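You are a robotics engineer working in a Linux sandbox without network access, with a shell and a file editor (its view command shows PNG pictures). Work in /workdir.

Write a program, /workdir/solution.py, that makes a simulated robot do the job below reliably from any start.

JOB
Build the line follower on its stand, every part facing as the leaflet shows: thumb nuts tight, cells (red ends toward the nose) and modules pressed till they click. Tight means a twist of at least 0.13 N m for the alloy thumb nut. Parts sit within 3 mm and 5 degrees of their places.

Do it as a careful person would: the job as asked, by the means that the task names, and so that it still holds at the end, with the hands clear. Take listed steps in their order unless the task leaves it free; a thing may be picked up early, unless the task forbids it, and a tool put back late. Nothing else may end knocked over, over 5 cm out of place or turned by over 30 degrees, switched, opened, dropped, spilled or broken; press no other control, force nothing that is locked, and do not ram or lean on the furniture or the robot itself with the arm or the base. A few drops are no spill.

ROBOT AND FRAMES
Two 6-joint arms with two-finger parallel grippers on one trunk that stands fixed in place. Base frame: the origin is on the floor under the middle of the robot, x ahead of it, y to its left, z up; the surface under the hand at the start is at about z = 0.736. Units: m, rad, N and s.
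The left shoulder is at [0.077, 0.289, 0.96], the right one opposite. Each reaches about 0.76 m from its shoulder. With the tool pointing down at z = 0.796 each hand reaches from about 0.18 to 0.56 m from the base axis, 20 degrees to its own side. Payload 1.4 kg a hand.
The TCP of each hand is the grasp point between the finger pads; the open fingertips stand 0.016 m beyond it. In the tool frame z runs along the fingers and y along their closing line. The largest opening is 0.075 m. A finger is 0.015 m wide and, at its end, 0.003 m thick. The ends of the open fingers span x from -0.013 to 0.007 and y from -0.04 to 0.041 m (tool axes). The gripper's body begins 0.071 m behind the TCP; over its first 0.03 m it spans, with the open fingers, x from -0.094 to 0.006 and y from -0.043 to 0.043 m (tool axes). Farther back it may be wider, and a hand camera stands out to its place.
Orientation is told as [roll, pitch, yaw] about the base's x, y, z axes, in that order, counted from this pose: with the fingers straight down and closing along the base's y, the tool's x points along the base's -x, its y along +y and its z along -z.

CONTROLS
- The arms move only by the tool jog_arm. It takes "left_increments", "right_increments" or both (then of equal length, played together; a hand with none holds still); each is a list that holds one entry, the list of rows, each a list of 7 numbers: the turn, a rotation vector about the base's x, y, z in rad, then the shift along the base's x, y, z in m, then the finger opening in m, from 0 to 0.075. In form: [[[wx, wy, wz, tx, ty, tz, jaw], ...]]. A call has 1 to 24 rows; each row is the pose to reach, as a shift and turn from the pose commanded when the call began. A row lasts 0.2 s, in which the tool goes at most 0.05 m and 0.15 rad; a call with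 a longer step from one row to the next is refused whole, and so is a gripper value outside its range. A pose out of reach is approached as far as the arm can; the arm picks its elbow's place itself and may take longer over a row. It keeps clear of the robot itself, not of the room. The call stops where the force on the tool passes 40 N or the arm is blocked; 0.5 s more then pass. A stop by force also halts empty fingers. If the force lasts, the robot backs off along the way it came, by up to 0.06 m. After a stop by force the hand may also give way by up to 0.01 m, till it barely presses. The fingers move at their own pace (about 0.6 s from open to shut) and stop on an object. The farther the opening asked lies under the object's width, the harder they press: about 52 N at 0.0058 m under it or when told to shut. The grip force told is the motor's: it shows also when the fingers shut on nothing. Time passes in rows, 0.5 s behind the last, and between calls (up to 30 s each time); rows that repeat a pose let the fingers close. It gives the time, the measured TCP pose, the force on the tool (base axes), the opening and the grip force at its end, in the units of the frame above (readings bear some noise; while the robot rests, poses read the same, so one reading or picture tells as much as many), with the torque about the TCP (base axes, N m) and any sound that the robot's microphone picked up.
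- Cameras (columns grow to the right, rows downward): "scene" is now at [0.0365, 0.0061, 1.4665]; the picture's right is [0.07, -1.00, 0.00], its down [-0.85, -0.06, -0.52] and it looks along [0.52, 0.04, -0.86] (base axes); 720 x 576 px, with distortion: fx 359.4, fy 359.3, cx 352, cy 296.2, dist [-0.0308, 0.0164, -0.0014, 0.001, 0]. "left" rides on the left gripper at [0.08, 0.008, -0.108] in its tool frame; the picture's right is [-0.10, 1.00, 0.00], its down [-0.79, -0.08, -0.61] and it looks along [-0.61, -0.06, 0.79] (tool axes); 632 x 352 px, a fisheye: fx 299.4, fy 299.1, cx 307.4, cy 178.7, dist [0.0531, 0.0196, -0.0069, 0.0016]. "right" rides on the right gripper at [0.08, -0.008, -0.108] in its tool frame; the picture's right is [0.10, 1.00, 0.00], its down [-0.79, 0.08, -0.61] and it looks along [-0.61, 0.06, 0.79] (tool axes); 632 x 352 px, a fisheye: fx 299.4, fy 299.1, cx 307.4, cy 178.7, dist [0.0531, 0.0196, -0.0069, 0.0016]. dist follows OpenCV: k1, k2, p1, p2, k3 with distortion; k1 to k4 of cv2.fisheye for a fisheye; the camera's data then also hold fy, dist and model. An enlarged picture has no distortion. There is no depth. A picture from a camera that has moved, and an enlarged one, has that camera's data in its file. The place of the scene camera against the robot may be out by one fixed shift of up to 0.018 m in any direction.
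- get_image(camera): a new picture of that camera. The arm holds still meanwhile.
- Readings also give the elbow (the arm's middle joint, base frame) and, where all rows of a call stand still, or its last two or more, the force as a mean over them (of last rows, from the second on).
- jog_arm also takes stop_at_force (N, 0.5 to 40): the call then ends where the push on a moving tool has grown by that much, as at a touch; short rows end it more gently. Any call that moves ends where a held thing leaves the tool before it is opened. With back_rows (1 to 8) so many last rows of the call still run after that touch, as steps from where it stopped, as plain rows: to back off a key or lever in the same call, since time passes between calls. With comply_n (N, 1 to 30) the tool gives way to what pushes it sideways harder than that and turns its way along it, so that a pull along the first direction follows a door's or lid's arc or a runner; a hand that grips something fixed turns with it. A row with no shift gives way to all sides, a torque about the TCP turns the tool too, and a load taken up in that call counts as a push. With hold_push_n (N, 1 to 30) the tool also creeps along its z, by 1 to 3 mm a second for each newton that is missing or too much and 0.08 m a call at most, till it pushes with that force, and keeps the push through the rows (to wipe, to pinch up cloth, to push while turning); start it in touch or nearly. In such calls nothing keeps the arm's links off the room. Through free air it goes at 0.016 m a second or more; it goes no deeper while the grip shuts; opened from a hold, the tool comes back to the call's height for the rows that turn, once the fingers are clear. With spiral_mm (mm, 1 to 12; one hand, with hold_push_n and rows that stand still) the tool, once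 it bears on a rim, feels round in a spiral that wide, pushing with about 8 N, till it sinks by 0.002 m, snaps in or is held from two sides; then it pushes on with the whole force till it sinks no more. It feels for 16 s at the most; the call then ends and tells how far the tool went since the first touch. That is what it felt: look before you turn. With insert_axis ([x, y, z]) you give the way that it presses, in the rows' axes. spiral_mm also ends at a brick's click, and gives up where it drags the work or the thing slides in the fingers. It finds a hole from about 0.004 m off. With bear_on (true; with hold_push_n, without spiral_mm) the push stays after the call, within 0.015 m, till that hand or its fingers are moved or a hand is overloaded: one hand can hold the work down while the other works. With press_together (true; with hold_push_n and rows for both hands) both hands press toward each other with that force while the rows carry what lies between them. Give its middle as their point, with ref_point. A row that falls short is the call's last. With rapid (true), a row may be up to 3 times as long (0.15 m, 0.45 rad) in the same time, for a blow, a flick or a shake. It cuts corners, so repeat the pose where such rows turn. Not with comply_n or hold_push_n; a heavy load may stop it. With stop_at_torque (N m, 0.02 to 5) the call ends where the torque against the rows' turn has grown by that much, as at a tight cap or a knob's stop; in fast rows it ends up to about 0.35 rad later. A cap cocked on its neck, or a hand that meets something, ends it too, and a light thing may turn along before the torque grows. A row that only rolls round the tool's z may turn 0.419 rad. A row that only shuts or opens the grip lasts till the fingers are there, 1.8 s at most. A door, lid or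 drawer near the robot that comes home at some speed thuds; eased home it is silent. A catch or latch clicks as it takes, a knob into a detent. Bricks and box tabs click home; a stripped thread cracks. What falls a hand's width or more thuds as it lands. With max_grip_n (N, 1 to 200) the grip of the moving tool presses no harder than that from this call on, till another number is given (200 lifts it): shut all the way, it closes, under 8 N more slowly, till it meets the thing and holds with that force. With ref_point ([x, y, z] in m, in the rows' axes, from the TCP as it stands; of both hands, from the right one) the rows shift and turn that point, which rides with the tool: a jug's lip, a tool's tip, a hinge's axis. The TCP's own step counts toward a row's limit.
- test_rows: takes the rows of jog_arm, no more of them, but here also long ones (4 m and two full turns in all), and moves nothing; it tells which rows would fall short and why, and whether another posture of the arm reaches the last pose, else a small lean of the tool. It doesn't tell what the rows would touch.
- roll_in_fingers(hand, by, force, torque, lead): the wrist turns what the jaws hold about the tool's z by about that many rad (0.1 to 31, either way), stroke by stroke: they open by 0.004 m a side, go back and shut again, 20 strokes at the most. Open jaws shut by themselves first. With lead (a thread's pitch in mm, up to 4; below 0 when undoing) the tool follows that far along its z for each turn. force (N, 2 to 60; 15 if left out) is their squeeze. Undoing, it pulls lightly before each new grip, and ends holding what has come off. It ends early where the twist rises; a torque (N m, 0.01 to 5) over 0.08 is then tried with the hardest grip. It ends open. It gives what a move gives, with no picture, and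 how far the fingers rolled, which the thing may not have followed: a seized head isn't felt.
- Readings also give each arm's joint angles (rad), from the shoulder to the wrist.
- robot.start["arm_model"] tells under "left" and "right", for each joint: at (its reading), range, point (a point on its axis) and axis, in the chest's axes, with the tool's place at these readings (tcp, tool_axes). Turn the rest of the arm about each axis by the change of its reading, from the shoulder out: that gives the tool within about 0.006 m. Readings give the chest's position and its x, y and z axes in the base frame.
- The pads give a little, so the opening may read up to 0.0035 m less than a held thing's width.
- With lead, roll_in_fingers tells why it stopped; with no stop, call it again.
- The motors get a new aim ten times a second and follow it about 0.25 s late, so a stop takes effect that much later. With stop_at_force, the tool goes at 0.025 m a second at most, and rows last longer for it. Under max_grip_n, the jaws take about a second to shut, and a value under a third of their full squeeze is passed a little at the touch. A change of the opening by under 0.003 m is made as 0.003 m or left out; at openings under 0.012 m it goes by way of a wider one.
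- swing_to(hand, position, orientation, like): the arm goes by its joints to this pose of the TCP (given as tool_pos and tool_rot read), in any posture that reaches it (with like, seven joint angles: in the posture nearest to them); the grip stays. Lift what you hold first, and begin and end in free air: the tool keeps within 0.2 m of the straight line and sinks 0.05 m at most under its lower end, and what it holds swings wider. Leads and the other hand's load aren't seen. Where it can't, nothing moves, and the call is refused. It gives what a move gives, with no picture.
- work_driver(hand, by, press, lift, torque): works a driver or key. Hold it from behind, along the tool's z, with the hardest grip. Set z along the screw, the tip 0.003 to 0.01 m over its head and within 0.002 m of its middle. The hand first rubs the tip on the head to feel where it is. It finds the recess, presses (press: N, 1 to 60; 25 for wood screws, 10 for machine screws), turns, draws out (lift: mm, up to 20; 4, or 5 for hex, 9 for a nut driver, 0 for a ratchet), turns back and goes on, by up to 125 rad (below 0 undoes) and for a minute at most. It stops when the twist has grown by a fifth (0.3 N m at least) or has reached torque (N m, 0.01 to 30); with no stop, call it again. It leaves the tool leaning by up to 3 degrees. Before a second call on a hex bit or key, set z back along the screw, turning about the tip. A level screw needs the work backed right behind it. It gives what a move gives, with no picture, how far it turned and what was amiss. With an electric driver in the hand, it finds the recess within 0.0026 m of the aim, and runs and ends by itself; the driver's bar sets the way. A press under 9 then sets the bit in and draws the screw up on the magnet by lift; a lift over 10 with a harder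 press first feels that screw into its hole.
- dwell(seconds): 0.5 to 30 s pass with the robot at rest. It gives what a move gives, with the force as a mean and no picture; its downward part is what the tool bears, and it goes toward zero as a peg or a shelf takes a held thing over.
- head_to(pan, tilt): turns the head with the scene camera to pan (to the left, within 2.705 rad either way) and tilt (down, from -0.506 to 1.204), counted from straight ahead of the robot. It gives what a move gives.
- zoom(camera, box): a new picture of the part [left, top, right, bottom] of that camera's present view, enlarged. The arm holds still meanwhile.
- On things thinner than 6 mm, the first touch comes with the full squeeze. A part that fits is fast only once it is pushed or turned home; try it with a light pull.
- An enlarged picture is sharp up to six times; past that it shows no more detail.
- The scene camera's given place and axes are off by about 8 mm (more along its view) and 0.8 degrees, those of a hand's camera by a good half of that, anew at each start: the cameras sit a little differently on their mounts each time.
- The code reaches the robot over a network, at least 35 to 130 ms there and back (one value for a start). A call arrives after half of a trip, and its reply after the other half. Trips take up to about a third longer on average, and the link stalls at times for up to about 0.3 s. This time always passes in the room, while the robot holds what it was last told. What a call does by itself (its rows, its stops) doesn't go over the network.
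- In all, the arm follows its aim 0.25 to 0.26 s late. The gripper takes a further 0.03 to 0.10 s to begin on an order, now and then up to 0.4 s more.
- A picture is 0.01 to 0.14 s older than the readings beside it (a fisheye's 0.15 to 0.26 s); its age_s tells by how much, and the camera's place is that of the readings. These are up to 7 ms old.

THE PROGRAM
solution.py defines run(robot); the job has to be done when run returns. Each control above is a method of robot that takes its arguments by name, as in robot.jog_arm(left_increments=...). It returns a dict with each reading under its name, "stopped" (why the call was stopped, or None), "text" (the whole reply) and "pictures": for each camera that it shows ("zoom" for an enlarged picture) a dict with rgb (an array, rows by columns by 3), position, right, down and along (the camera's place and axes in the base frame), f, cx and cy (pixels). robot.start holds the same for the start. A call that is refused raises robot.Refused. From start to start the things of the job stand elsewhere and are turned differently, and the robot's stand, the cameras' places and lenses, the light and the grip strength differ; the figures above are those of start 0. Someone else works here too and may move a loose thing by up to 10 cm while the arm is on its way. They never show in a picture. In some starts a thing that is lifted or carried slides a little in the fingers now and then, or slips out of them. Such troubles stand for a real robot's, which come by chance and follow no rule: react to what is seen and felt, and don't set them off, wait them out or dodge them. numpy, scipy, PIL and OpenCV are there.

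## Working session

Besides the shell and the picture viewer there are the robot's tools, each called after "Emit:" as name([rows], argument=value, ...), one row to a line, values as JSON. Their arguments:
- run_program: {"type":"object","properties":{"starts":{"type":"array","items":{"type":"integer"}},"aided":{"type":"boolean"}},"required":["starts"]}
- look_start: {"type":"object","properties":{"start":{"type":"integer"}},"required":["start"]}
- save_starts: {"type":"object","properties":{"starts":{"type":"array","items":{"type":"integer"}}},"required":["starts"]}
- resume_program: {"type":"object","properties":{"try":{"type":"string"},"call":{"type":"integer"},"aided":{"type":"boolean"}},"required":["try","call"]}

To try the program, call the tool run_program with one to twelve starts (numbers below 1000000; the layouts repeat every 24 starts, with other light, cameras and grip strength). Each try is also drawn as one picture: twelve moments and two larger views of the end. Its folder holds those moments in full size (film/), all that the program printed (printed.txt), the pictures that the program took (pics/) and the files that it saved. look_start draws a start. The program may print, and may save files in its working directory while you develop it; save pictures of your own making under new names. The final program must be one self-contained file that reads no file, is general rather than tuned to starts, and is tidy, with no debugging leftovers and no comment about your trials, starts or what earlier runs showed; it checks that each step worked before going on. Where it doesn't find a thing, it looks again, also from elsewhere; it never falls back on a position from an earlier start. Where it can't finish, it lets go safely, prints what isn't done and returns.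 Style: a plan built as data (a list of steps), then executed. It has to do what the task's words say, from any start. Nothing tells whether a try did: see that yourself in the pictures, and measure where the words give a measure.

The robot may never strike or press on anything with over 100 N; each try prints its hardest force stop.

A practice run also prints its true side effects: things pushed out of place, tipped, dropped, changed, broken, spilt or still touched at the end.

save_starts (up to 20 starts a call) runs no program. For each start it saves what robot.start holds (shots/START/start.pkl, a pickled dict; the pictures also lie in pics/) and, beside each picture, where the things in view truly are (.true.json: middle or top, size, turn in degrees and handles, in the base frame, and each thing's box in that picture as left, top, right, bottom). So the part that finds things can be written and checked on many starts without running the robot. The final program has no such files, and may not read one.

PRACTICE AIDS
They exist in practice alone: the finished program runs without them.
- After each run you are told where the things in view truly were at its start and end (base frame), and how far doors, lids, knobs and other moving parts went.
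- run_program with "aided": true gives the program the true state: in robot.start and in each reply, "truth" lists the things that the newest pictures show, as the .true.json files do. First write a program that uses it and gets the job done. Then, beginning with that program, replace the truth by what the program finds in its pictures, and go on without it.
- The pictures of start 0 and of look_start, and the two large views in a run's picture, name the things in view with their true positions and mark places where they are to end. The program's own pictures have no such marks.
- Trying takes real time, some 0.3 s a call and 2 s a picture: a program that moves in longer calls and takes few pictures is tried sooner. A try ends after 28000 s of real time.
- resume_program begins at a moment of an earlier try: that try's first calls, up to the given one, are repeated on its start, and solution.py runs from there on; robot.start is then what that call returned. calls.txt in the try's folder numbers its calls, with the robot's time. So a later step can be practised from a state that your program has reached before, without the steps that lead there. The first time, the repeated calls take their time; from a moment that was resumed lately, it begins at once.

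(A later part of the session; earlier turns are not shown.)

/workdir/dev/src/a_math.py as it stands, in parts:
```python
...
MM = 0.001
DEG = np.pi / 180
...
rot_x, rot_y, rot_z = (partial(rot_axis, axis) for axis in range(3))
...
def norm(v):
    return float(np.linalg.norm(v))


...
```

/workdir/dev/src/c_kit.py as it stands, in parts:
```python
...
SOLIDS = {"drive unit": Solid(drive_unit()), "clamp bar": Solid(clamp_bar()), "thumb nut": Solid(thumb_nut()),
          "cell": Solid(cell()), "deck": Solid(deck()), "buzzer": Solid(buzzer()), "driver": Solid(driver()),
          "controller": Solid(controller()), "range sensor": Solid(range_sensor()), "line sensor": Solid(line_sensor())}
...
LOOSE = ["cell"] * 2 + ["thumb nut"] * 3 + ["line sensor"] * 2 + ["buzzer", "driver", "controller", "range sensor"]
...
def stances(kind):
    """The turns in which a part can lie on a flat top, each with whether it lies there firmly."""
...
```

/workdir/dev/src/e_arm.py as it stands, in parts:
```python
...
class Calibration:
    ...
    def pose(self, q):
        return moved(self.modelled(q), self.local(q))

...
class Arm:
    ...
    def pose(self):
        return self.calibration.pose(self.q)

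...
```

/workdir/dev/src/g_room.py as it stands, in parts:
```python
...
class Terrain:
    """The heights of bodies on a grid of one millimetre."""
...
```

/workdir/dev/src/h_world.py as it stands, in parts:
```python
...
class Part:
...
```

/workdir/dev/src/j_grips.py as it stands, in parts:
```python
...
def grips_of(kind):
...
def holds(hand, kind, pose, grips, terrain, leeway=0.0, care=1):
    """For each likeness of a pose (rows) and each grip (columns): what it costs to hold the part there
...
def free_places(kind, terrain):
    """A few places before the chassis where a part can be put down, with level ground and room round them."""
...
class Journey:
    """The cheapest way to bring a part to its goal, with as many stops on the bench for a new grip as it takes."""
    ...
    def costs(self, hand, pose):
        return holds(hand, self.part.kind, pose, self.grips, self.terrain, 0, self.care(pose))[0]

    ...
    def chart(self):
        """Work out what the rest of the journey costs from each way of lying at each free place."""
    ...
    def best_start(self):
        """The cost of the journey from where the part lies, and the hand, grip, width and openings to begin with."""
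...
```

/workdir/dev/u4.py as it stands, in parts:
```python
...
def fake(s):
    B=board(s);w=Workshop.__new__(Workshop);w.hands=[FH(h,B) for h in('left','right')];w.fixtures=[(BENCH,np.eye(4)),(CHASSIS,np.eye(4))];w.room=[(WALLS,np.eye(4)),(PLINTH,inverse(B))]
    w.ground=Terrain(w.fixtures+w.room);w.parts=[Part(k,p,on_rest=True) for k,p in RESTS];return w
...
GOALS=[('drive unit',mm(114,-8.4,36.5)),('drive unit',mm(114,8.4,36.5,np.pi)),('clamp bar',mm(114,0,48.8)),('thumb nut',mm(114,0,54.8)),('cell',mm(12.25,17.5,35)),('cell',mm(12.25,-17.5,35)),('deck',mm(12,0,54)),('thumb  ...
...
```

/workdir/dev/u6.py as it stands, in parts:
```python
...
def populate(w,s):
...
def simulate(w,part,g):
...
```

```bash
cd /workdir/dev; cat > u9.py <<'E'
from u6 import *
def why(w,part,g):
    J=Journey(w,part,g);T=J.terrain
    o=[part.kind,np.round(part.middle/MM),'tilt %.0f'%np.degrees(np.arccos(np.clip(part.pose[2,2],-1,1))),'x',np.round(part.pose[:2,0],1),'z',np.round(part.pose[:2,2],1)]
    for h in w.hands:
        r=norm((part.middle-h.calibration.foot[:3,3])[:2])
        n=np.isfinite(J.costs(h,part.pose)).any(0).sum()
        n0=np.isfinite(holds(h,part.kind,part.pose,J.grips,w.ground)[0]).any(0).sum()
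        n1=np.isfinite(holds(h,part.kind,part.pose,J.grips,Terrain([]))[0]).any(0).sum()
        o+=[h.hand[0],'r%.2f'%r,n,n0,n1]
    o+=['near',[(p.kind[:4],np.round((p.middle-part.middle)[:2]/MM)) for p in w.parts if p is not part and norm(p.middle-part.middle)<.07]]
    print('   ',*o)
if __name__=='__main__':
  for s in map(int,sys.argv[1:]):
    w=fake(s);populate(w,s);o=[];t0=time.time()
    for k,g in GOALS:
        ps=[p for p in w.parts if p.kind==k and not p.fitted]
        if not ps: w.parts.append(Part(k,g,True));o.append('-');continue
        part=min(ps,key=lambda p:Journey(w,p,g).best_start()[0])
        tilt=np.degrees(np.arccos(np.clip(part.pose[2,2],-1,1)));r=simulate(w,part,g)
        if '!!' in r: why(w,part,g)
        o.append(k[:3]+(f'({tilt:.0f})' if tilt>5 else '')+r);part.pose=g;part.fitted=True
    print(s,*o,'%.0fs'%(time.time()-t0),flush=True)
E
export OMP_NUM_THREADS=1 OPENBLAS_NUM_THREADS=1; python u9.py $(seq 0 11) > a.out 2>&1 & python u9.py $(seq 12 23) > b.out 2>&1; wait; cat a.out b.out | sed 's/array//g'
```

```text
    line sensor [79. 94.  7.] tilt 0 x [-0.8  0.6] z [0. 0.] l r0.61 0 18 72 r r0.64 0 0 24 near [('driv', ([ 35., -52.]))]
0 dri1L dri2L cla3L thu2R cel2L cel9LL dec5R thu1L thu3R buz6RL dri10RL con3L ran(90)8RL lin!! lin6RL 16s
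    range sensor [475.  35.  -4.] tilt 90 x [-0.  0.] z [ 0.9 -0.5] l r1.01 0 0 0 r r0.53 0 0 0 near []
1 dri1R dri2R cla7LR thu1R cel1R cel2R dec1R thu1R thu1R buz4R dri7RR con2R ran(90)!! lin3R lin1R 8s
2 dri1R dri2R cla7LR thu1R cel1R cel2R dec1R thu1R thu2R buz1R dri1R con2R ran(90)8RR lin2R lin3R 6s
    cell [-134.  111.    9.] tilt 0 x [ 0.4 -0.9] z [0. 0.] l r0.70 0 0 14 r r0.67 0 0 8 near []
3 dri2R dri8LR cla8LR thu1R cel7LR cel!! dec3R thu2R thu1R buz3R dri2R con2R ran(90)17RRR lin7R lin11RL 14s
    thumb nut [463. -31.  -6.] tilt 180 x [-0.8  0.6] z [ 0. -0.] l r0.82 0 0 0 r r0.48 30 30 32 near []
4 dri1L dri5L cla3L thu3R cel1L cel1L dec5R thu5R thu(180)!! buz7RL dri8R con9R ran(90)12RRL lin1L lin1L 13s
    line sensor [142. 128.   7.] tilt 0 x [ 0.1 -1. ] z [0. 0.] l r0.69 0 0 0 r r0.63 0 0 46 near []
5 dri1L dri5L cla3L thu2R cel4L cel4L dec5R thu4R thu3R buz(104)20RL dri7R con5R ran(90)8RL lin6RL lin!! 14s
    thumb nut [132. 106.   6.] tilt 0 x [ 0.2 -1. ] z [0. 0.] l r0.68 0 0 18 r r0.65 0 10 36 near []
6 dri1L dri9LR cla3L thu3R cel2L cel2L dec5R thu1L thu!! buz8RL dri8RL con7R ran(90)12RRL lin3L lin4L 18s
    thumb nut [ 212. -162.   -6.] tilt 180 x [0.9 0.5] z [-0. -0.] l r0.58 6 6 6 r r0.37 32 32 32 near []
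    range sensor [454.  43.  -4.] tilt 90 x [-0.  0.] z [ 0.8 -0.7] l r0.88 0 0 0 r r0.60 0 0 0 near []
    line sensor [ 71. 117.   7.] tilt 0 x [ 0.7 -0.7] z [0. 0.] l r0.64 0 0 48 r r0.67 0 14 24 near []
7 dri1L dri3L cla3L thu3R cel1L cel1L dec5R thu(90)11RL thu(180)!! buz7RL dri7RL con10RL ran(90)!! lin1L lin!! 19s
    controller [463. 104.  -6.] tilt 177 x [-0.8 -0.6] z [ 0. -0.] l r0.89 0 0 0 r r0.62 0 0 0 near []
8 dri1L dri5L cla3L thu3L cel1L cel6LL dec5R thu1L thu2L buz(180)21LL dri(158)16RLL con(177)!! ran(90)12RRL lin5L lin9RL 16s
    line sensor [ 76. 100.   7.] tilt 0 x [ 0.9 -0.4] z [0. 0.] l r0.70 0 0 2 r r0.59 0 24 102 near []
9 dri2L dri7LR cla6L thu1R cel4L cel4L dec4R thu2L thu1R buz7R dri3R con3R ran(99)14RL lin9RL lin!! 15s
    line sensor [109. 102.   7.] tilt 0 x [ 0.1 -1. ] z [0. 0.] l r0.68 0 0 0 r r0.60 0 16 68 near [('driv', ([  5., -61.]))]
10 dri1L dri6L cla6L thu1R cel2L cel2L dec4R thu1L thu1R buz13R dri3R con4R ran(90)13RRL lin7RL lin!! 13s
    line sensor [132.  94.   7.] tilt 0 x [ 1.  -0.1] z [0. 0.] l r0.73 0 0 0 r r0.59 0 52 140 near [('driv', ([-18., -53.]))]
11 dri3L dri8LR cla4L thu2R cel5L cel3L dec3R thu3L thu2R buz9R dri7R con8R ran(90)15RL lin!! lin8RL 19s
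12 dri0L dri2L cla2L thu1L cel1L cel2L dec6R thu2L thu3R buz6RL dri6RL con7RL ran(90)7RL lin2L lin8RL 13s
    controller [465.  55.  -6.] tilt 177 x [1.  0.2] z [-0.  0.] l r0.98 0 0 0 r r0.52 5 5 5 near []
13 dri4L dri8LR cla8LR thu1R cel1R cel6L dec1R thu3R thu1R buz4R dri3R con(177)!! ran(90)17RL lin11R lin(82)16RL 15s
    range sensor [446.  64.   4.] tilt 99 x [-0.2 -0. ] z [1. 0.] l r0.94 0 0 0 r r0.53 72 72 102 near []
14 dri2L dri6LR cla5L thu1R cel3L cel3L dec1R thu2R thu3R buz3R dri3R con2R ran(99)!! lin7R lin7RL 13s
    buzzer [301. 150.   9.] tilt 0 x [0.9 0.5] z [0. 0.] l r0.78 0 0 0 r r0.72 0 0 0 near []
    driver [446.  73.  -3.] tilt 0 x [0. 1.] z [0. 0.] l r0.83 0 0 0 r r0.64 0 0 18 near []
15 dri1L dri5L cla2L thu3L cel1L cel1L dec13RL thu4L thu(90)11RL buz!! dri!! con9RL ran(99)9LL lin6L lin6RL 16s
    line sensor [100. 106.   7.] tilt 0 x [ 0.3 -1. ] z [0. 0.] l r0.71 0 0 0 r r0.57 0 16 68 near []
16 dri2L dri7LR cla3L thu1R cel3L cel3L dec2R thu3L thu1R buz6R dri4R con3R ran(90)14RL lin!! lin(180)18RRL 14s
    thumb nut [-25. 118.   6.] tilt 0 x [-1.   0.2] z [0. 0.] l r0.70 0 0 2 r r0.62 0 0 36 near []
17 dri2R dri6LR cla7LR thu1R cel4R cel6R dec1R thu2R thu!! buz(104)21RL dri2R con3R ran(90)14RR lin7R lin5R 18s
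    line sensor [ 66. 110.   7.] tilt 0 x [-0.1 -1. ] z [0. 0.] l r0.60 0 16 68 r r0.72 0 0 0 near []
18 dri1L dri2L cla2L thu2L cel1L cel4L dec12RL thu2L thu4R buz6RL dri9RL con7RL ran(90)7LL lin!! lin7RL 16s
    thumb nut [116. 102.   6.] tilt 0 x [ 0.8 -0.6] z [0. 0.] l r0.60 0 18 54 r r0.65 0 6 36 near [('driv', ([ -2., -61.])), ('line', ([49., -1.]))]
    range sensor [450.  46.  -3.] tilt 90 x [ 0. -0.] z [-1.   0.2] l r0.80 0 0 0 r r0.54 0 0 0 near []
    line sensor [165. 101.   7.] tilt 0 x [-0. -1.] z [0. 0.] l r0.63 0 12 38 r r0.63 0 16 46 near []
19 dri0L dri2L cla2L thu1L cel1L cel1L dec6R thu5R thu!! buz5L dri6RL con7R ran(90)!! lin!! lin(180)18LRL 17s
    thumb nut [ 89. 133.   6.] tilt 0 x [-0.4  0.9] z [0. 0.] l r0.66 0 0 18 r r0.68 0 4 18 near []
20 dri1L dri3L cla3L thu3R cel1L cel6LL dec5R thu4R thu!! buz8RL dri7RL con8RL ran(90)8RL lin7L lin(180)18RRL 20s
21 dri0L dri2L cla2L thu2L cel2L cel3L dec8R thu2L thu4R buz1L dri7RL con10RL ran(90)7RL lin2L lin(180)18RRL 12s
    thumb nut [ 89. 125.   6.] tilt 0 x [ 0.7 -0.7] z [0. 0.] l r0.70 0 0 0 r r0.64 0 4 36 near []
    controller [462. -12.  -6.] tilt 177 x [0.9 0.5] z [-0.  0.] l r0.91 0 0 0 r r0.53 4 4 4 near []
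22 dri1L dri8LR cla4L thu2R cel3L cel2L dec4R thu5R thu!! buz7R dri5R con(177)!! ran(90)13RRL lin7RL lin7R 17s
    range sensor [441. -52.   7.] tilt 99 x [-0.2  0. ] z [ 1.  -0.1] l r0.77 0 0 0 r r0.40 98 98 198 near []
23 dri1L dri5L cla2L thu2R cel1L cel8LL dec3R thu4R thu2R buz8R dri7RL con8RL ran(99)!! lin1L lin4L 12s
```

```bash
cd /workdir/dev; cat > w1.py <<'E'
from u6 import *
def tipping(kind,R):
    solid=SOLIDS[kind];masses=[ConvexHull(p.corners).volume for p in solid.pieces]
    c=(solid.corners-np.average([p.corners.mean(0) for p in solid.pieces],axis=0,weights=masses))@R.T
    out=[]
    for a in range(4):
        h=[-np.min(c@(rot_z(a*np.pi/2)@rot_x(t*DEG)[2])) for t in range(80)]
        out.append(next((t for t in range(79) if h[t+1]<h[t]-1e-7),80))
    return out
for k in set(LOOSE):
    print(k,len(grips_of(k).poses),[(np.round(R[2],2),f,tipping(k,R)) for R,f in stances(k)])
for s in (14,23,12):
    w=fake(s);populate(w,s)
    for k,g in GOALS[:12]:
        p=next(p for p in w.parts if p.kind==k and not p.fitted);p.pose=g;p.fitted=True
    p=next(p for p in w.parts if p.kind=='range sensor');J=Journey(w,p,GOALS[12][1]);J.chart()
    print(s,free_places(p.kind,J.terrain),[h.calibration.foot[:3,3] for h in w.hands]);print(np.round(J.remaining[1:].reshape(-1,12)))
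E
python w1.py | sed 's/array//g; s/np.//g'
```

```text
range sensor 1128 [(([1., 0., 0.]), True_, [70, 71, 70, 56]), (([-0.99,  0.  , -0.16]), True_, [72, 59, 72, 76]), (([ 0.2 ,  0.  , -0.98]), True_, [61, 22, 61, 34]), (([0., 0., 1.]), True_, [35, 23, 35, 19]), (([0.  , 0.69, 0.72]), False_, [28, 20, 9, 16]), (([ 0.  , -0.69,  0.72]), False_, [9, 20, 28, 16]), (([0.13, 0.99, 0.  ]), False_, [33, 23, 16, 13]), (([ 0.13, -0.99,  0.  ]), False_, [16, 23, 33, 13])]
cell 188 [(([ 0.  , -0.13,  0.99]), True_, [8, 74, 8, 80]), (([-1.,  0.,  0.]), True_, [16, 16, 16, 16]), (([1., 0., 0.]), False_, [7, 7, 7, 7])]
buzzer 1568 [(([ 0.97,  0.  , -0.24]), True_, [46, 70, 46, 39]), (([-0.  ,  0.97, -0.24]), True_, [39, 46, 71, 46]), (([-0.,  0., -1.]), True_, [37, 37, 37, 37]), (([0., 0., 1.]), True_, [33, 34, 33, 34])]
thumb nut 612 [(([-0.,  0., -1.]), True_, [59, 59, 59, 59]), (([0., 0., 1.]), True_, [40, 40, 40, 40]), (([-0.54, -0.42,  0.73]), False_, [6, 30, 30, 6]), (([-0.13,  0.99,  0.  ]), True_, [32, 12, 24, 11])]
controller 916 [(([-0.  , -0.05, -1.  ]), True_, [80, 65, 76, 65]), (([0., 0., 1.]), True_, [80, 52, 80, 52]), (([ 0.57,  0.  , -0.82]), False_, [71, 36, 72, 4]), (([-0.57,  0.  , -0.82]), False_, [71, 4, 72, 36]), (([1.  , 0.  , 0.02]), True_, [67, 37, 69, 20]), (([-1.  ,  0.  ,  0.02]), True_, [67, 20, 69, 37])]
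line sensor 1576 [(([-0.,  0., -1.]), True_, [77, 28, 77, 28]), (([-0.66,  0.  , -0.75]), True_, [59, 14, 59, 30]), (([0., 0., 1.]), True_, [51, 43, 51, 43]), (([0.99, 0.  , 0.14]), True_, [57, 39, 57, 27]), (([0.  , 0.94, 0.33]), True_, [32, 36, 20, 36])]
driver 1570 [(([-0.  ,  0.37, -0.93]), True_, [70, 55, 65, 55]), (([0., 0., 1.]), True_, [54, 44, 38, 44]), (([-0.97,  0.  , -0.25]), True_, [60, 33, 48, 10]), (([ 0.97,  0.  , -0.25]), True_, [60, 10, 48, 33]), (([-1.,  0.,  0.]), False_, [59, 5, 48, 4]), (([1., 0., 0.]), False_, [59, 4, 48, 5]), (([ 0.  , -0.9 ,  0.43]), True_, [27, 44, 21, 44]), (([-0.  , -0.98, -0.17]), True_, [6, 42, 32, 42]), (([ 0., -1.,  0.]), False_, [4, 42, 4, 42]), (([0.  , 0.9 , 0.43]), True_, [23, 33, 11, 33])]
14 [([ 0.02, -0.22,  0.  ]), ([ 0.17, -0.22,  0.  ]), ([-0.15, -0.22,  0.  ])] [([-0.3408, -0.4533,  0.2095]), ([ 0.2588, -0.4308,  0.2095])]
[[15. 14. 19. 19. 19. 17. 15. 16. 19. 19. 19. 19.]
 [40. 40. 40. 40. 40. 40. 40. 40. 40. 40. 40. 40.]
 [21. 21. 25. 25. 25. 21. 21. 21. 21. 21. 21. 21.]
 [ 8.  8. 11. 11. 11. 12. 12.  9.  9.  9.  8.  8.]
 [14. 14. 19. 19. 19. 19. 14. 19. 19. 19. 19. 19.]
 [40. 40. 40. 40. 40. 40. 40. 40. 40. 40. 40. 40.]
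 [21. 21. 25. 25. 25. 24. 21. 21. 21. 22. 21. 21.]
 [ 8.  8. 12. 11. 11. 12. 12.  9. 11.  9.  9.  9.]
 [15. 17. 19. 19. 19. 15. 15. 16. 16. 19. 19. 19.]
 [40. 40. 40. 40. 40. 40. 40. 40. 40. 40. 40. 40.]
 [21. 22. 25. 25. 25. 21. 21. 21. 21. 21. 21. 21.]
 [ 8.  8.  9. 11. 11.  9. 12. 12.  9.  9.  9.  8.]]
23 [([ 0.02, -0.22,  0.  ]), ([ 0.17, -0.22,  0.  ]), ([-0.15, -0.22,  0.  ])] [([-0.2232, -0.4418,  0.2135]), ([ 0.3768, -0.4481,  0.2135])]
[[11. 13. 16. 16. 16. 11. 11. 12. 16. 16. 16. 12.]
 [40. 40. 40. 40. 40. 40. 40. 40. 40. 40. 40. 40.]
 [17. 17. 22. 22. 22. 17. 17. 18. 18. 18. 18. 17.]
 [ 5.  5.  5.  5.  4.  4.  4.  4.  4.  4.  4.  4.]
 [11. 11. 16. 16. 16. 13. 11. 12. 16. 16. 16. 12.]
 [40. 40. 40. 40. 40. 40. 40. 40. 40. 40. 40. 40.]
 [17. 17. 22. 22. 22. 18. 17. 18. 18. 18. 18. 17.]
 [ 5.  5.  5.  5.  4.  4.  4.  4.  4.  4.  4.  5.]
 [11. 14. 16. 16. 16. 11. 11. 12. 16. 16. 16. 16.]
 [40. 40. 40. 40. 40. 40. 40. 40. 40. 40. 40. 40.]
 [17. 19. 22. 22. 22. 17. 17. 18. 18. 18. 18. 18.]
 [ 4.  5.  5.  5.  5.  4.  4.  4.  4.  4.  4.  4.]]
12 [([ 0.02, -0.22,  0.  ]), ([ 0.17, -0.22,  0.  ]), ([-0.15, -0.22,  0.  ])] [([-0.2052, -0.4118,  0.2145]), ([ 0.389 , -0.4946,  0.2145])]
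[[12. 16. 16. 16. 16. 11. 11. 13. 16. 16. 16. 12.]
 [40. 40. 40. 40. 40. 40. 40. 40. 40. 40. 40. 40.]
 [17. 18. 22. 22. 22. 17. 17. 18. 18. 18. 18. 17.]
 [ 5.  5.  6.  6.  4.  4.  4.  4.  4.  4.  4.  4.]
 [11. 11. 16. 16. 16. 12. 11. 13. 16. 16. 16. 12.]
 [40. 40. 40. 40. 40. 40. 40. 40. 40. 40. 40. 40.]
 [17. 17. 22. 22. 18. 17. 17. 18. 18. 19. 18. 17.]
 [ 5.  5.  5.  5.  4.  4.  4.  4.  4.  4.  4.  5.]
 [11. 16. 16. 16. 16. 11. 11. 16. 16. 16. 16. 16.]
 [40. 40. 40. 40. 40. 40. 40. 40. 40. 40. 40. 40.]
 [17. 22. 22. 22. 22. 17. 17. 18. 18. 18. 18. 18.]
 [ 5.  5.  7.  7.  6.  5.  5.  4.  5.  5.  5.  5.]]
```

```bash
cd /workdir/dev; wc -l src/*.py
```

```text
   119 src/a_math.py
    80 src/b_solid.py
   194 src/c_kit.py
   279 src/d_vision.py
   353 src/e_arm.py
   163 src/f_eye.py
   101 src/g_room.py
   219 src/g_sight.py
   161 src/h_world.py
   112 src/i_search.py
   208 src/j_grips.py
   124 src/k_handle.py
   128 src/l_fit.py
   106 src/m_nut.py
   115 src/n_plan.py
  2462 total
```

```bash
cd /workdir/dev; cat src/j_grips.py src/n_plan.py
```

```text
# ----------------------------------------------------------------------------
# Ways to grip the parts, and journeys from where they lie to where they belong
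# ----------------------------------------------------------------------------


@dataclass(frozen=True)
class Pinch:
    """Two opposite faces of a part (mm): where they lie along an axis, and, in the other two axes,
    the rectangle that the pads can bear on and the places for the fingertips, each with a cost."""
    axis: int
    faces: tuple
    patch: tuple
    anchors: tuple


def board_pinches(width, length):
    def anchors(half):
        return (0, 9.3, 0), (-0.4 * half, 9.3, 0.4), (0.4 * half, 9.3, 0.4)
    return [Pinch(0, (-width / 2, width / 2), (-length / 2, length / 2, 8.5, 10.1), anchors(min(length, 28) / 2)),
            Pinch(1, (-length / 2, length / 2), (-width / 2, width / 2, 8.5, 10.1), anchors(width / 2))]


PINCHES = {
    "line sensor": board_pinches(16, 24), "buzzer": board_pinches(16, 16), "driver": board_pinches(20, 28),
    "controller": [board_pinches(18, 45)[0], Pinch(1, (-23.5, 22.5), (-4, 4, 8.5, 11), ((0, 9.7, 1),))],
    "range sensor": [Pinch(1, (-22.5, 22.5), (3.1, 4.7, 10.1, 30.9), ((3.9, 16, 0), (3.9, 20.5, 0), (3.9, 25, 0.3))),
                     Pinch(0, (-8.2, 4.7), (7, 19, 15, 26), ((11, 20.5, 1.5),)),
                     Pinch(0, (-8.2, 4.7), (-19, -7, 15, 26), ((-11, 20.5, 1.5),))],
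    "thumb nut": [Pinch(0, (-8.9, 8.9), (0, 0, 3, 12), ((0, 7.5, 0), (0, 5, 0.1), (0, 10, 0.1)))],
    "cell": [Pinch(1, (-9, 9), (-25, 25, 0, 0), ((0, 0, 0),))],
    "drive unit": [Pinch(0, (-12.3, 12.3), (-50, -2, 0, 0), ((-36, 0, 0),)),
                   Pinch(0, (-30, 30), (-64.5, -58.5, 0, 0), ((-61.5, 0, 0),)),
                   Pinch(1, (-65.5, -57.5), (-10, 10, 15, 28), ((0, 22, 0),))],
    "clamp bar": [Pinch(0, (-9, 9), (-42, 42, 0, 6), ((0, 3, 0), *[(y, 3, abs(y) / 60) for y in (-28, -20, 20, 28)]))],
    "deck": [Pinch(1, (-29, 29), (-74, 74, 0, 3), ((0, 1.5, 0), (-20, 1.5, 0.6), (20, 1.5, 0.6)))],
}
ROOMS = ((8 * MM, 0.0), (5 * MM, 0.3), (2.5 * MM, 1.2))
STOP_COST = 4.0


@dataclass
class Grips:
    """Poses of the tool in a part's frame, each with the widest opening that the part itself leaves room for."""
    poses: np.ndarray
    widths: np.ndarray
    costs: np.ndarray
    widest: np.ndarray


def pierces(solid, points):
    """Whether any of some points (..., n, 3) is inside a solid."""
    return np.any([np.any(np.all(points @ solid.planes[a:b, :3].T < solid.planes[a:b, 3], axis=-1), axis=-1)
                   for a, b in zip(solid.plane_at, solid.plane_at[1:])], axis=0)


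def socket_grips():
    """The fingertips stand on the deck and close on its two rear sockets; so the hand may lean, and reaches farther."""
    poses = [frame(rot_x(lean * DEG) @ rot_z(np.pi / 2) @ TOOL_DOWN) for lean in range(0, 46, 5)]
    soles = [min(apply(pose, FINGERTIPS), key=lambda point: point[2]) * [0, 1, 1] for pose in poses]
    return [(shift(*(np.array([13.5, 0, 2.5]) * MM - sole)) @ pose, 48.7 * MM, 3.5, 59 * MM)
            for pose, sole in zip(poses, soles)]


@cache
def grips_of(kind):
    poses, widths, costs = [], [], []
    for pinch in PINCHES[kind]:
        closing, flat = np.eye(3)[pinch.axis], np.delete(np.eye(3), pinch.axis, 0)
        middle, width = closing * np.mean(pinch.faces) * MM, np.ptp(pinch.faces) * MM
        u0, u1, v0, v1 = pinch.patch
        patch = np.mgrid[u0:u1 + 0.1:0.5, v0:v1 + 0.1:0.5].reshape(2, -1).T * MM @ flat + middle
        for angle, side, (u, v, cost) in itertools.product(np.arange(36) * 10 * DEG, SIDES, pinch.anchors):
            along = -np.array([np.sin(angle), np.cos(angle)]) @ flat
            R = np.c_[np.cross(side * closing, along), side * closing, along]
            least = np.inf
            for past in (0, 2, 4.5, 8):
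                pose = frame(R, np.array([u, v]) * MM @ flat + middle - R @ [-MM, 0, (15.5 - past) * MM])
                x, _, z = apply(inverse(pose), patch).T / MM
                on_pad = (z < 14.3) & (z > -8) & (x < 5.5) & (x > -5.3 + 0.82 * (z - 14.7))
                length = np.sqrt(12 * (x[on_pad].var() + z[on_pad].var())) if on_pad.any() else 0
                deep = 15.5 - z[on_pad].min() if on_pad.any() else 0
                total = cost + 7 / max(length, 0.1) + 3 / max(deep, 0.1)
                if length > 4 and deep > 3 and total < least - 0.05:
                    least = total
                    poses, widths, costs = poses + [pose], widths + [width], costs + [total]
    poses, widths, costs = np.array(poses), np.array(widths), np.array(costs)
    fingers = opened(np.vstack([FINGERTIPS, FINGER_ROOTS]), widths + 0.002)
    free = ~(pierces(SOLIDS[kind], apply(poses, fingers)) | pierces(SOLIDS[kind], apply(poses, HAND_BODY + 0.004 * UP)))
    found = list(zip(poses[free], widths[free], costs[free], itertools.repeat(OPEN)))
    found += socket_grips() if kind == "deck" else []
    return Grips(*map(np.array, zip(*found)))


def holds(hand, kind, pose, grips, terrain, leeway=0.0, care=1):
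    """For each likeness of a pose (rows) and each grip (columns): what it costs to hold the part there
    (infinite where it cannot be done), and how far the fingers may open. Care puts more weight on an easy posture."""
    tools = (pose @ SYMMETRIES[kind])[:, None] @ grips.poses
    costs, openings = np.full(tools.shape[:2], np.inf), np.zeros(tools.shape[:2])
    at = np.array(np.nonzero((tools[..., 2, 2] < -0.45) & (np.abs(tools[..., 2, 1]) < 0.62)))
    at = at[:, terrain.clearance(apply(tools[tuple(at)], HAND_BODY[-32:]), 7) > 0.004 - 3 * leeway]
    q = hand.calibration.rough_joints(tools[tuple(at)] + np.multiply.outer([0, 0.03], shift(z=1) - np.eye(4))[:, None])
    effort = strain(q, 50 * leeway).max(0)
    at, q, effort = at[:, effort < 1], q[0, effort < 1], effort[effort < 1]
    if not len(q):
        return costs, openings
    tool, width = tools[tuple(at)], grips.widths[at[1]]
    body = terrain.clearance(apply(tool, HAND_BODY), 7) - 0.004 + 3 * leeway
    body = np.minimum(body, terrain.clearance(arm_spine(hand.calibration, q), ARM_RADIUS + 5) - ARM_RADIUS * MM + 10 * leeway)
    cost = (care * (3 * effort ** 2 + (np.arccos(-tool[:, 2, 2]) / 0.8) ** 2) + 3 * tool[:, 2, 1] ** 2
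            + np.where(body > 0, np.clip(1 - body / 0.01, 0, 1), np.inf))
    tips = terrain.clearance(apply(tool, opened(FINGERTIPS, width + 0.001)))
    for room, price in ROOMS[::-1]:
        opening = np.minimum(width + 2 * room, grips.widest[at[1]])
        tips = np.minimum(tips, terrain.clearance(apply(tool, opened(FINGERTIPS, opening)), 0 if leeway else 1))
        roots = terrain.clearance(apply(tool, opened(FINGER_ROOTS, opening)), 2 if leeway else 3)
        total = cost + price + np.where(np.minimum(tips, roots - MM) > 0.4 * MM - leeway, np.clip(1 - tips / 0.002, 0, 2), np.inf)
        better = total < costs[tuple(at)]
        costs[tuple(at[:, better])], openings[tuple(at[:, better])] = total[better], opening[better]
    return costs, openings


def free_places(kind, terrain):
    """A few places before the chassis where a part can be put down, with level ground and room round them."""
    radius = int(np.max(np.linalg.norm(SOLIDS[kind].corners - SOLIDS[kind].middle, axis=1)) / MM) + 8
    cells = np.mgrid[-0.3:0.31:0.01, -0.31:-0.04:0.01, 0:0.005:0.01].reshape(3, -1).T
    level = np.where(over_board(cells), 0, TABLE)
    to_edge = np.abs(cells[:, 1] - BOARD_LOW[1]) / MM
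    cost = np.where((to_edge > radius) & (terrain.height(cells, radius) < level + MM), 0.0, np.inf)
    for reach, price in ((25, 1.0), (50, 0.5)):
        cost += price * np.clip((terrain.height(cells, radius + reach) - level) / 0.02, 0, 1.5)
    places = []
    for x in (0.02, 0.17, -0.15):
        best = np.argmin(cost + np.linalg.norm(cells - [x, -0.19, 0], axis=1) / 0.08)
        if np.isfinite(cost[best]):
            places.append(cells[best])
            cost[np.linalg.norm(cells - cells[best], axis=1) < 0.06] = np.inf
    return places


class Journey:
    """The cheapest way to bring a part to its goal, with as many stops on the bench for a new grip as it takes."""

    def __init__(self, shop, part, goal):
        self.hands, self.part, self.terrain = shop.hands, part, shop.terrain(part)
        self.grips, self.stops, self.remaining = grips_of(part.kind), [goal], np.zeros(1)
        self.widest = OPEN
        self.onward = {hand: self.costs(hand, goal).min(0) + self.grips.costs for hand in self.hands}

    def costs(self, hand, pose):
        return holds(hand, self.part.kind, pose, self.grips, self.terrain, 0, self.care(pose))[0]

    def care(self, pose):
        """An upright hand on a bent arm is steadiest, which counts at the goal, and most where a part is to be pressed."""
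        return 1 if pose is not self.stops[0] else 7 if self.part.kind in SOCKETS else 3 if self.part.kind == "cell" else 1.5

    def chart(self):
        """Work out what the rest of the journey costs from each way of lying at each free place."""
        kind = self.part.kind
        for place in free_places(kind, self.terrain):
            for R, firm in stances(kind):
                same = sum(norm(R @ S[:3, :3] @ R.T @ UP - UP) < 0.01 for S in SYMMETRIES[kind])
                self.stops += [lying(kind, rot_z(yaw) @ R, place, self.terrain)
                               for yaw in np.arange(0, 2 * np.pi / same - 0.01, 30 * DEG) if firm]
        tables = {hand: np.array([self.costs(hand, stop).min(0) for stop in self.stops]) for hand in self.hands}
        self.remaining = np.r_[0, np.full(len(self.stops) - 1, np.inf)]
        for _ in range(4):
            self.remaining[1:] = STOP_COST + np.min([(tables[hand][1:] + self.onward[hand]).min(1) for hand in self.hands], 0)
            self.onward = {hand: (tables[hand] + self.remaining[:, None]).min(0) + self.grips.costs for hand in self.hands}
        self.remaining = np.minimum(self.remaining, 10 * STOP_COST)

    def best_start(self):
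        """The cost of the journey from where the part lies, and the hand, grip, width and openings to begin with."""
        choices = []
        for hand in self.hands:
            costs, openings = holds(hand, self.part.kind, self.part.pose, self.grips, self.terrain)
            likeness, k = np.unravel_index(np.argmin(costs + self.onward[hand]), costs.shape)
            choices.append((costs[likeness, k] + self.onward[hand][k], hand,
                            SYMMETRIES[self.part.kind][likeness] @ self.grips.poses[k], self.grips.widths[k],
                            openings[likeness, k], self.grips.widest[k]))
        return min(choices, key=lambda choice: choice[0])

    def start(self):
        if self.best_start()[0] > STOP_COST + 3 and len(self.stops) == 1:
            self.chart()
        cost, *start, self.widest = self.best_start()
        if not np.isfinite(cost):
            raise Trouble(f"there is no way to grip the {self.part.kind}")
        say('start', self.part.kind, cost, start[0].hand, 'width', start[2] / MM, start[3] / MM, 'along', (self.part.pose @ start[1])[:3, 2], 'tip', apply(start[1], np.array([0, 0, .016])) / MM, len(self.stops))  #D
        return start

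    def next_stop(self, hand, aside=False):
        """Where the hand takes the part as it holds it now: the pose, whether it is the goal, and how far to open."""
        grip, best = Grips(*(np.array([value]) for value in (inverse(hand.hold), hand.width, 0, self.widest))), (np.inf,)
        for k in np.argsort(self.remaining)[int(aside):]:
            if self.remaining[k] >= best[0]:
                break
            costs, openings = holds(hand, self.part.kind, self.stops[k], grip, self.terrain, 1.5 * MM, self.care(self.stops[k]))
            likeness = np.argmin(costs)
            if costs.min() + self.remaining[k] < best[0]:
                best = (costs.min() + self.remaining[k], self.stops[k] @ SYMMETRIES[self.part.kind][likeness], k == 0,
                        openings[likeness, 0])
        if len(best) == 1 and len(self.stops) == 1:
            self.chart()
            return self.next_stop(hand, aside)
        if len(best) == 1:
            raise Trouble(f"there is no place to put the {self.part.kind} down")
        say('stop', best[0], best[2], apply(best[1], self.part.solid.middle) / MM, 'tilt', np.degrees(np.arccos(np.clip(best[1][2, 2], -1, 1))), 'along', (best[1] @ inverse(hand.hold))[:3, 2], best[3] / MM)  #D
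        return best[1:]
# ----------------------------------------------------------------------------
# The plan, in the order of the leaflet, and its execution
# ----------------------------------------------------------------------------


@dataclass(frozen=True)
class Step:
    """A part, its seat (mm and degrees) on the chassis or the deck, the gates on its way and how it is made fast."""
    name: str
    kind: str
    base: str
    seat: tuple
    gates: tuple
    fastening: str = "none"


NEAR_BED, FAR_BED = ((Gate(26, (2, 1.5), (2, 2, 2), (0, 3 * side)), Gate(7.5, (0.8, 0.5), (1, 3, 1), (0, -0.2 * side)))
                     for side in SIDES)
BAR_POSTS = (Gate(17.2, (0.6, 0.6), (1.5, 1.5, 1.5)), Gate(6, (0.6, 1), (1.5, 1.5, 1.5)))
STUD = (Gate(6.5, (0.55, 0.55), (2, 2, 3)),)
CELL_HOLDER = (Gate(15, (0.6, 1.5), (4, 1.5, 1.5), (-0.7, 0)), Gate(9, (0.4, 0.9), (4, 1, 1), (0.2, 0)))
TWO_STUDS = (Gate(14, (0.7, 0.7), (1.5, 0.8, 0.45)),)
SOCKET = (Gate(3.5, (0.45, 0.7), (1.2, 1.2, 1.2), (0, 0.6)),)

PLAN = [
    Step("near drive unit", "drive unit", "chassis", (114, -8.4, 36.5, 0), NEAR_BED),
    Step("far drive unit", "drive unit", "chassis", (114, 8.4, 36.5, 180), FAR_BED),
    Step("clamp bar", "clamp bar", "chassis", (114, 0, 48.8, 0), BAR_POSTS),
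    Step("nut on the clamp bar", "thumb nut", "chassis", (114, 0, 54.8, 0), STUD, "screw"),
    Step("far cell", "cell", "chassis", (12.25, 17.5, 35, 0), CELL_HOLDER, "click"),
    Step("near cell", "cell", "chassis", (12.25, -17.5, 35, 0), CELL_HOLDER, "click"),
    Step("upper deck", "deck", "chassis", (12, 0, 54, 0), TWO_STUDS),
    Step("front nut on the deck", "thumb nut", "chassis", (-48, 0, 57, 0), STUD, "screw"),
    Step("rear nut on the deck", "thumb nut", "chassis", (72, 0, 57, 0), STUD, "screw"),
    Step("buzzer", "buzzer", "deck", (-31, 0, 5.5, 0), SOCKET, "click"),
    Step("driver", "driver", "deck", (-2, 0, 5.5, 0), SOCKET, "click"),
    Step("controller", "controller", "deck", (29, 0, 5.5, 0), SOCKET, "click"),
    Step("range sensor", "range sensor", "chassis", (-78.1, 0, 26.5, 0), SOCKET, "click"),
    Step("far line sensor", "line sensor", "chassis", (-114.1, 29, 26.5, 0), SOCKET, "click"),
    Step("near line sensor", "line sensor", "chassis", (-114.1, -29, 26.5, 0), SOCKET, "click"),
]
TRIES = 6


def seat_of(shop, step):
    base = next((part.pose for part in shop.parts if part.fitted and part.kind == step.base), np.eye(4))
    return base @ frame(rot_z(step.seat[3] * DEG), np.array(step.seat[:3]) * MM)


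def fetch(shop, step, seat):
    """Take up a part for a seat, with stops for a new grip if need be; gives the hand, the part's pose in the seat and the opening there."""
    journeys = [Journey(shop, part, seat) for part in shop.parts if part.kind == step.kind and not part.fitted]
    if not journeys:
        raise Trouble(f"no {step.kind} is to be found")
    journey = min(journeys, key=lambda journey: journey.best_start()[0])
    for _ in range(6):
        hand = pick_up(shop, journey)
        pose, arrived, opening = journey.next_stop(hand)
        if arrived:
            return hand, pose, opening
        put_down(shop, hand, pose, opening)
    raise Trouble(f"the {step.kind} cannot be turned the right way up")


def verify(shop, hand, part, pose):
    off, askew = locate(shop, hand, part, pose)
    if off > 3.5 * MM or askew > 7 * DEG:
        raise Trouble(f"the {part.kind} sits {off / MM:.0f} mm and {askew / DEG:.0f} degrees off")


def carry_out(shop, step):
    """Bring a part to its seat, make it fast and see that it sits."""
    seat = seat_of(shop, step)
    part = next((part for part in shop.parts if part.fitted == step.name), None)
    if part is None:
        hand, pose, opening = fetch(shop, step, seat)
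        checkpoint('held', shop)  #D
        hand.held.thread = THREAD * (step.fastening == "screw")
        pose = shift(z=hand.held.thread) @ pose
        insert(shop, hand, pose, step.gates)
        if step.fastening == "click":
            press_home(shop, hand, pose, step.gates[-1])
        part = let_go(shop, hand, opening)
        withdraw(hand)
        verify(shop, hand, part, pose)
        part.fitted = step.name
    if step.fastening == "screw":
        verify(shop, Spanner(shop, part, seat).tighten(), part, nearest_likeness(part.kind, seat, part.pose))


def recover(shop):
    """After a trouble, get both hands empty and look for what is lost."""
    for hand in shop.hands:
        part = hand.held
        if part and hand.empty:
            lose(shop, hand.give_up())
        elif part:
            pose, _, opening = Journey(shop, part, hand.load).next_stop(hand, aside=True)
            put_down(shop, hand, pose, opening)
        elif hand.gap > hand.jaw + 0.002:
            hand.grip(min(hand.gap + 0.008, OPEN))
    search(shop)


def get_ready(robot):
    shop = Workshop(robot)
    for hand in shop.hands:
        hand.learn_mount()
    search(shop, [(hand, np.array([-x * hand.side, y, 0])) for hand in shop.hands[::-1]
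                  for x, y in ((0.12, -0.08), (0.38, -0.12), (0.25, 0.07))])
    return shop


def run(robot):
    pass
```

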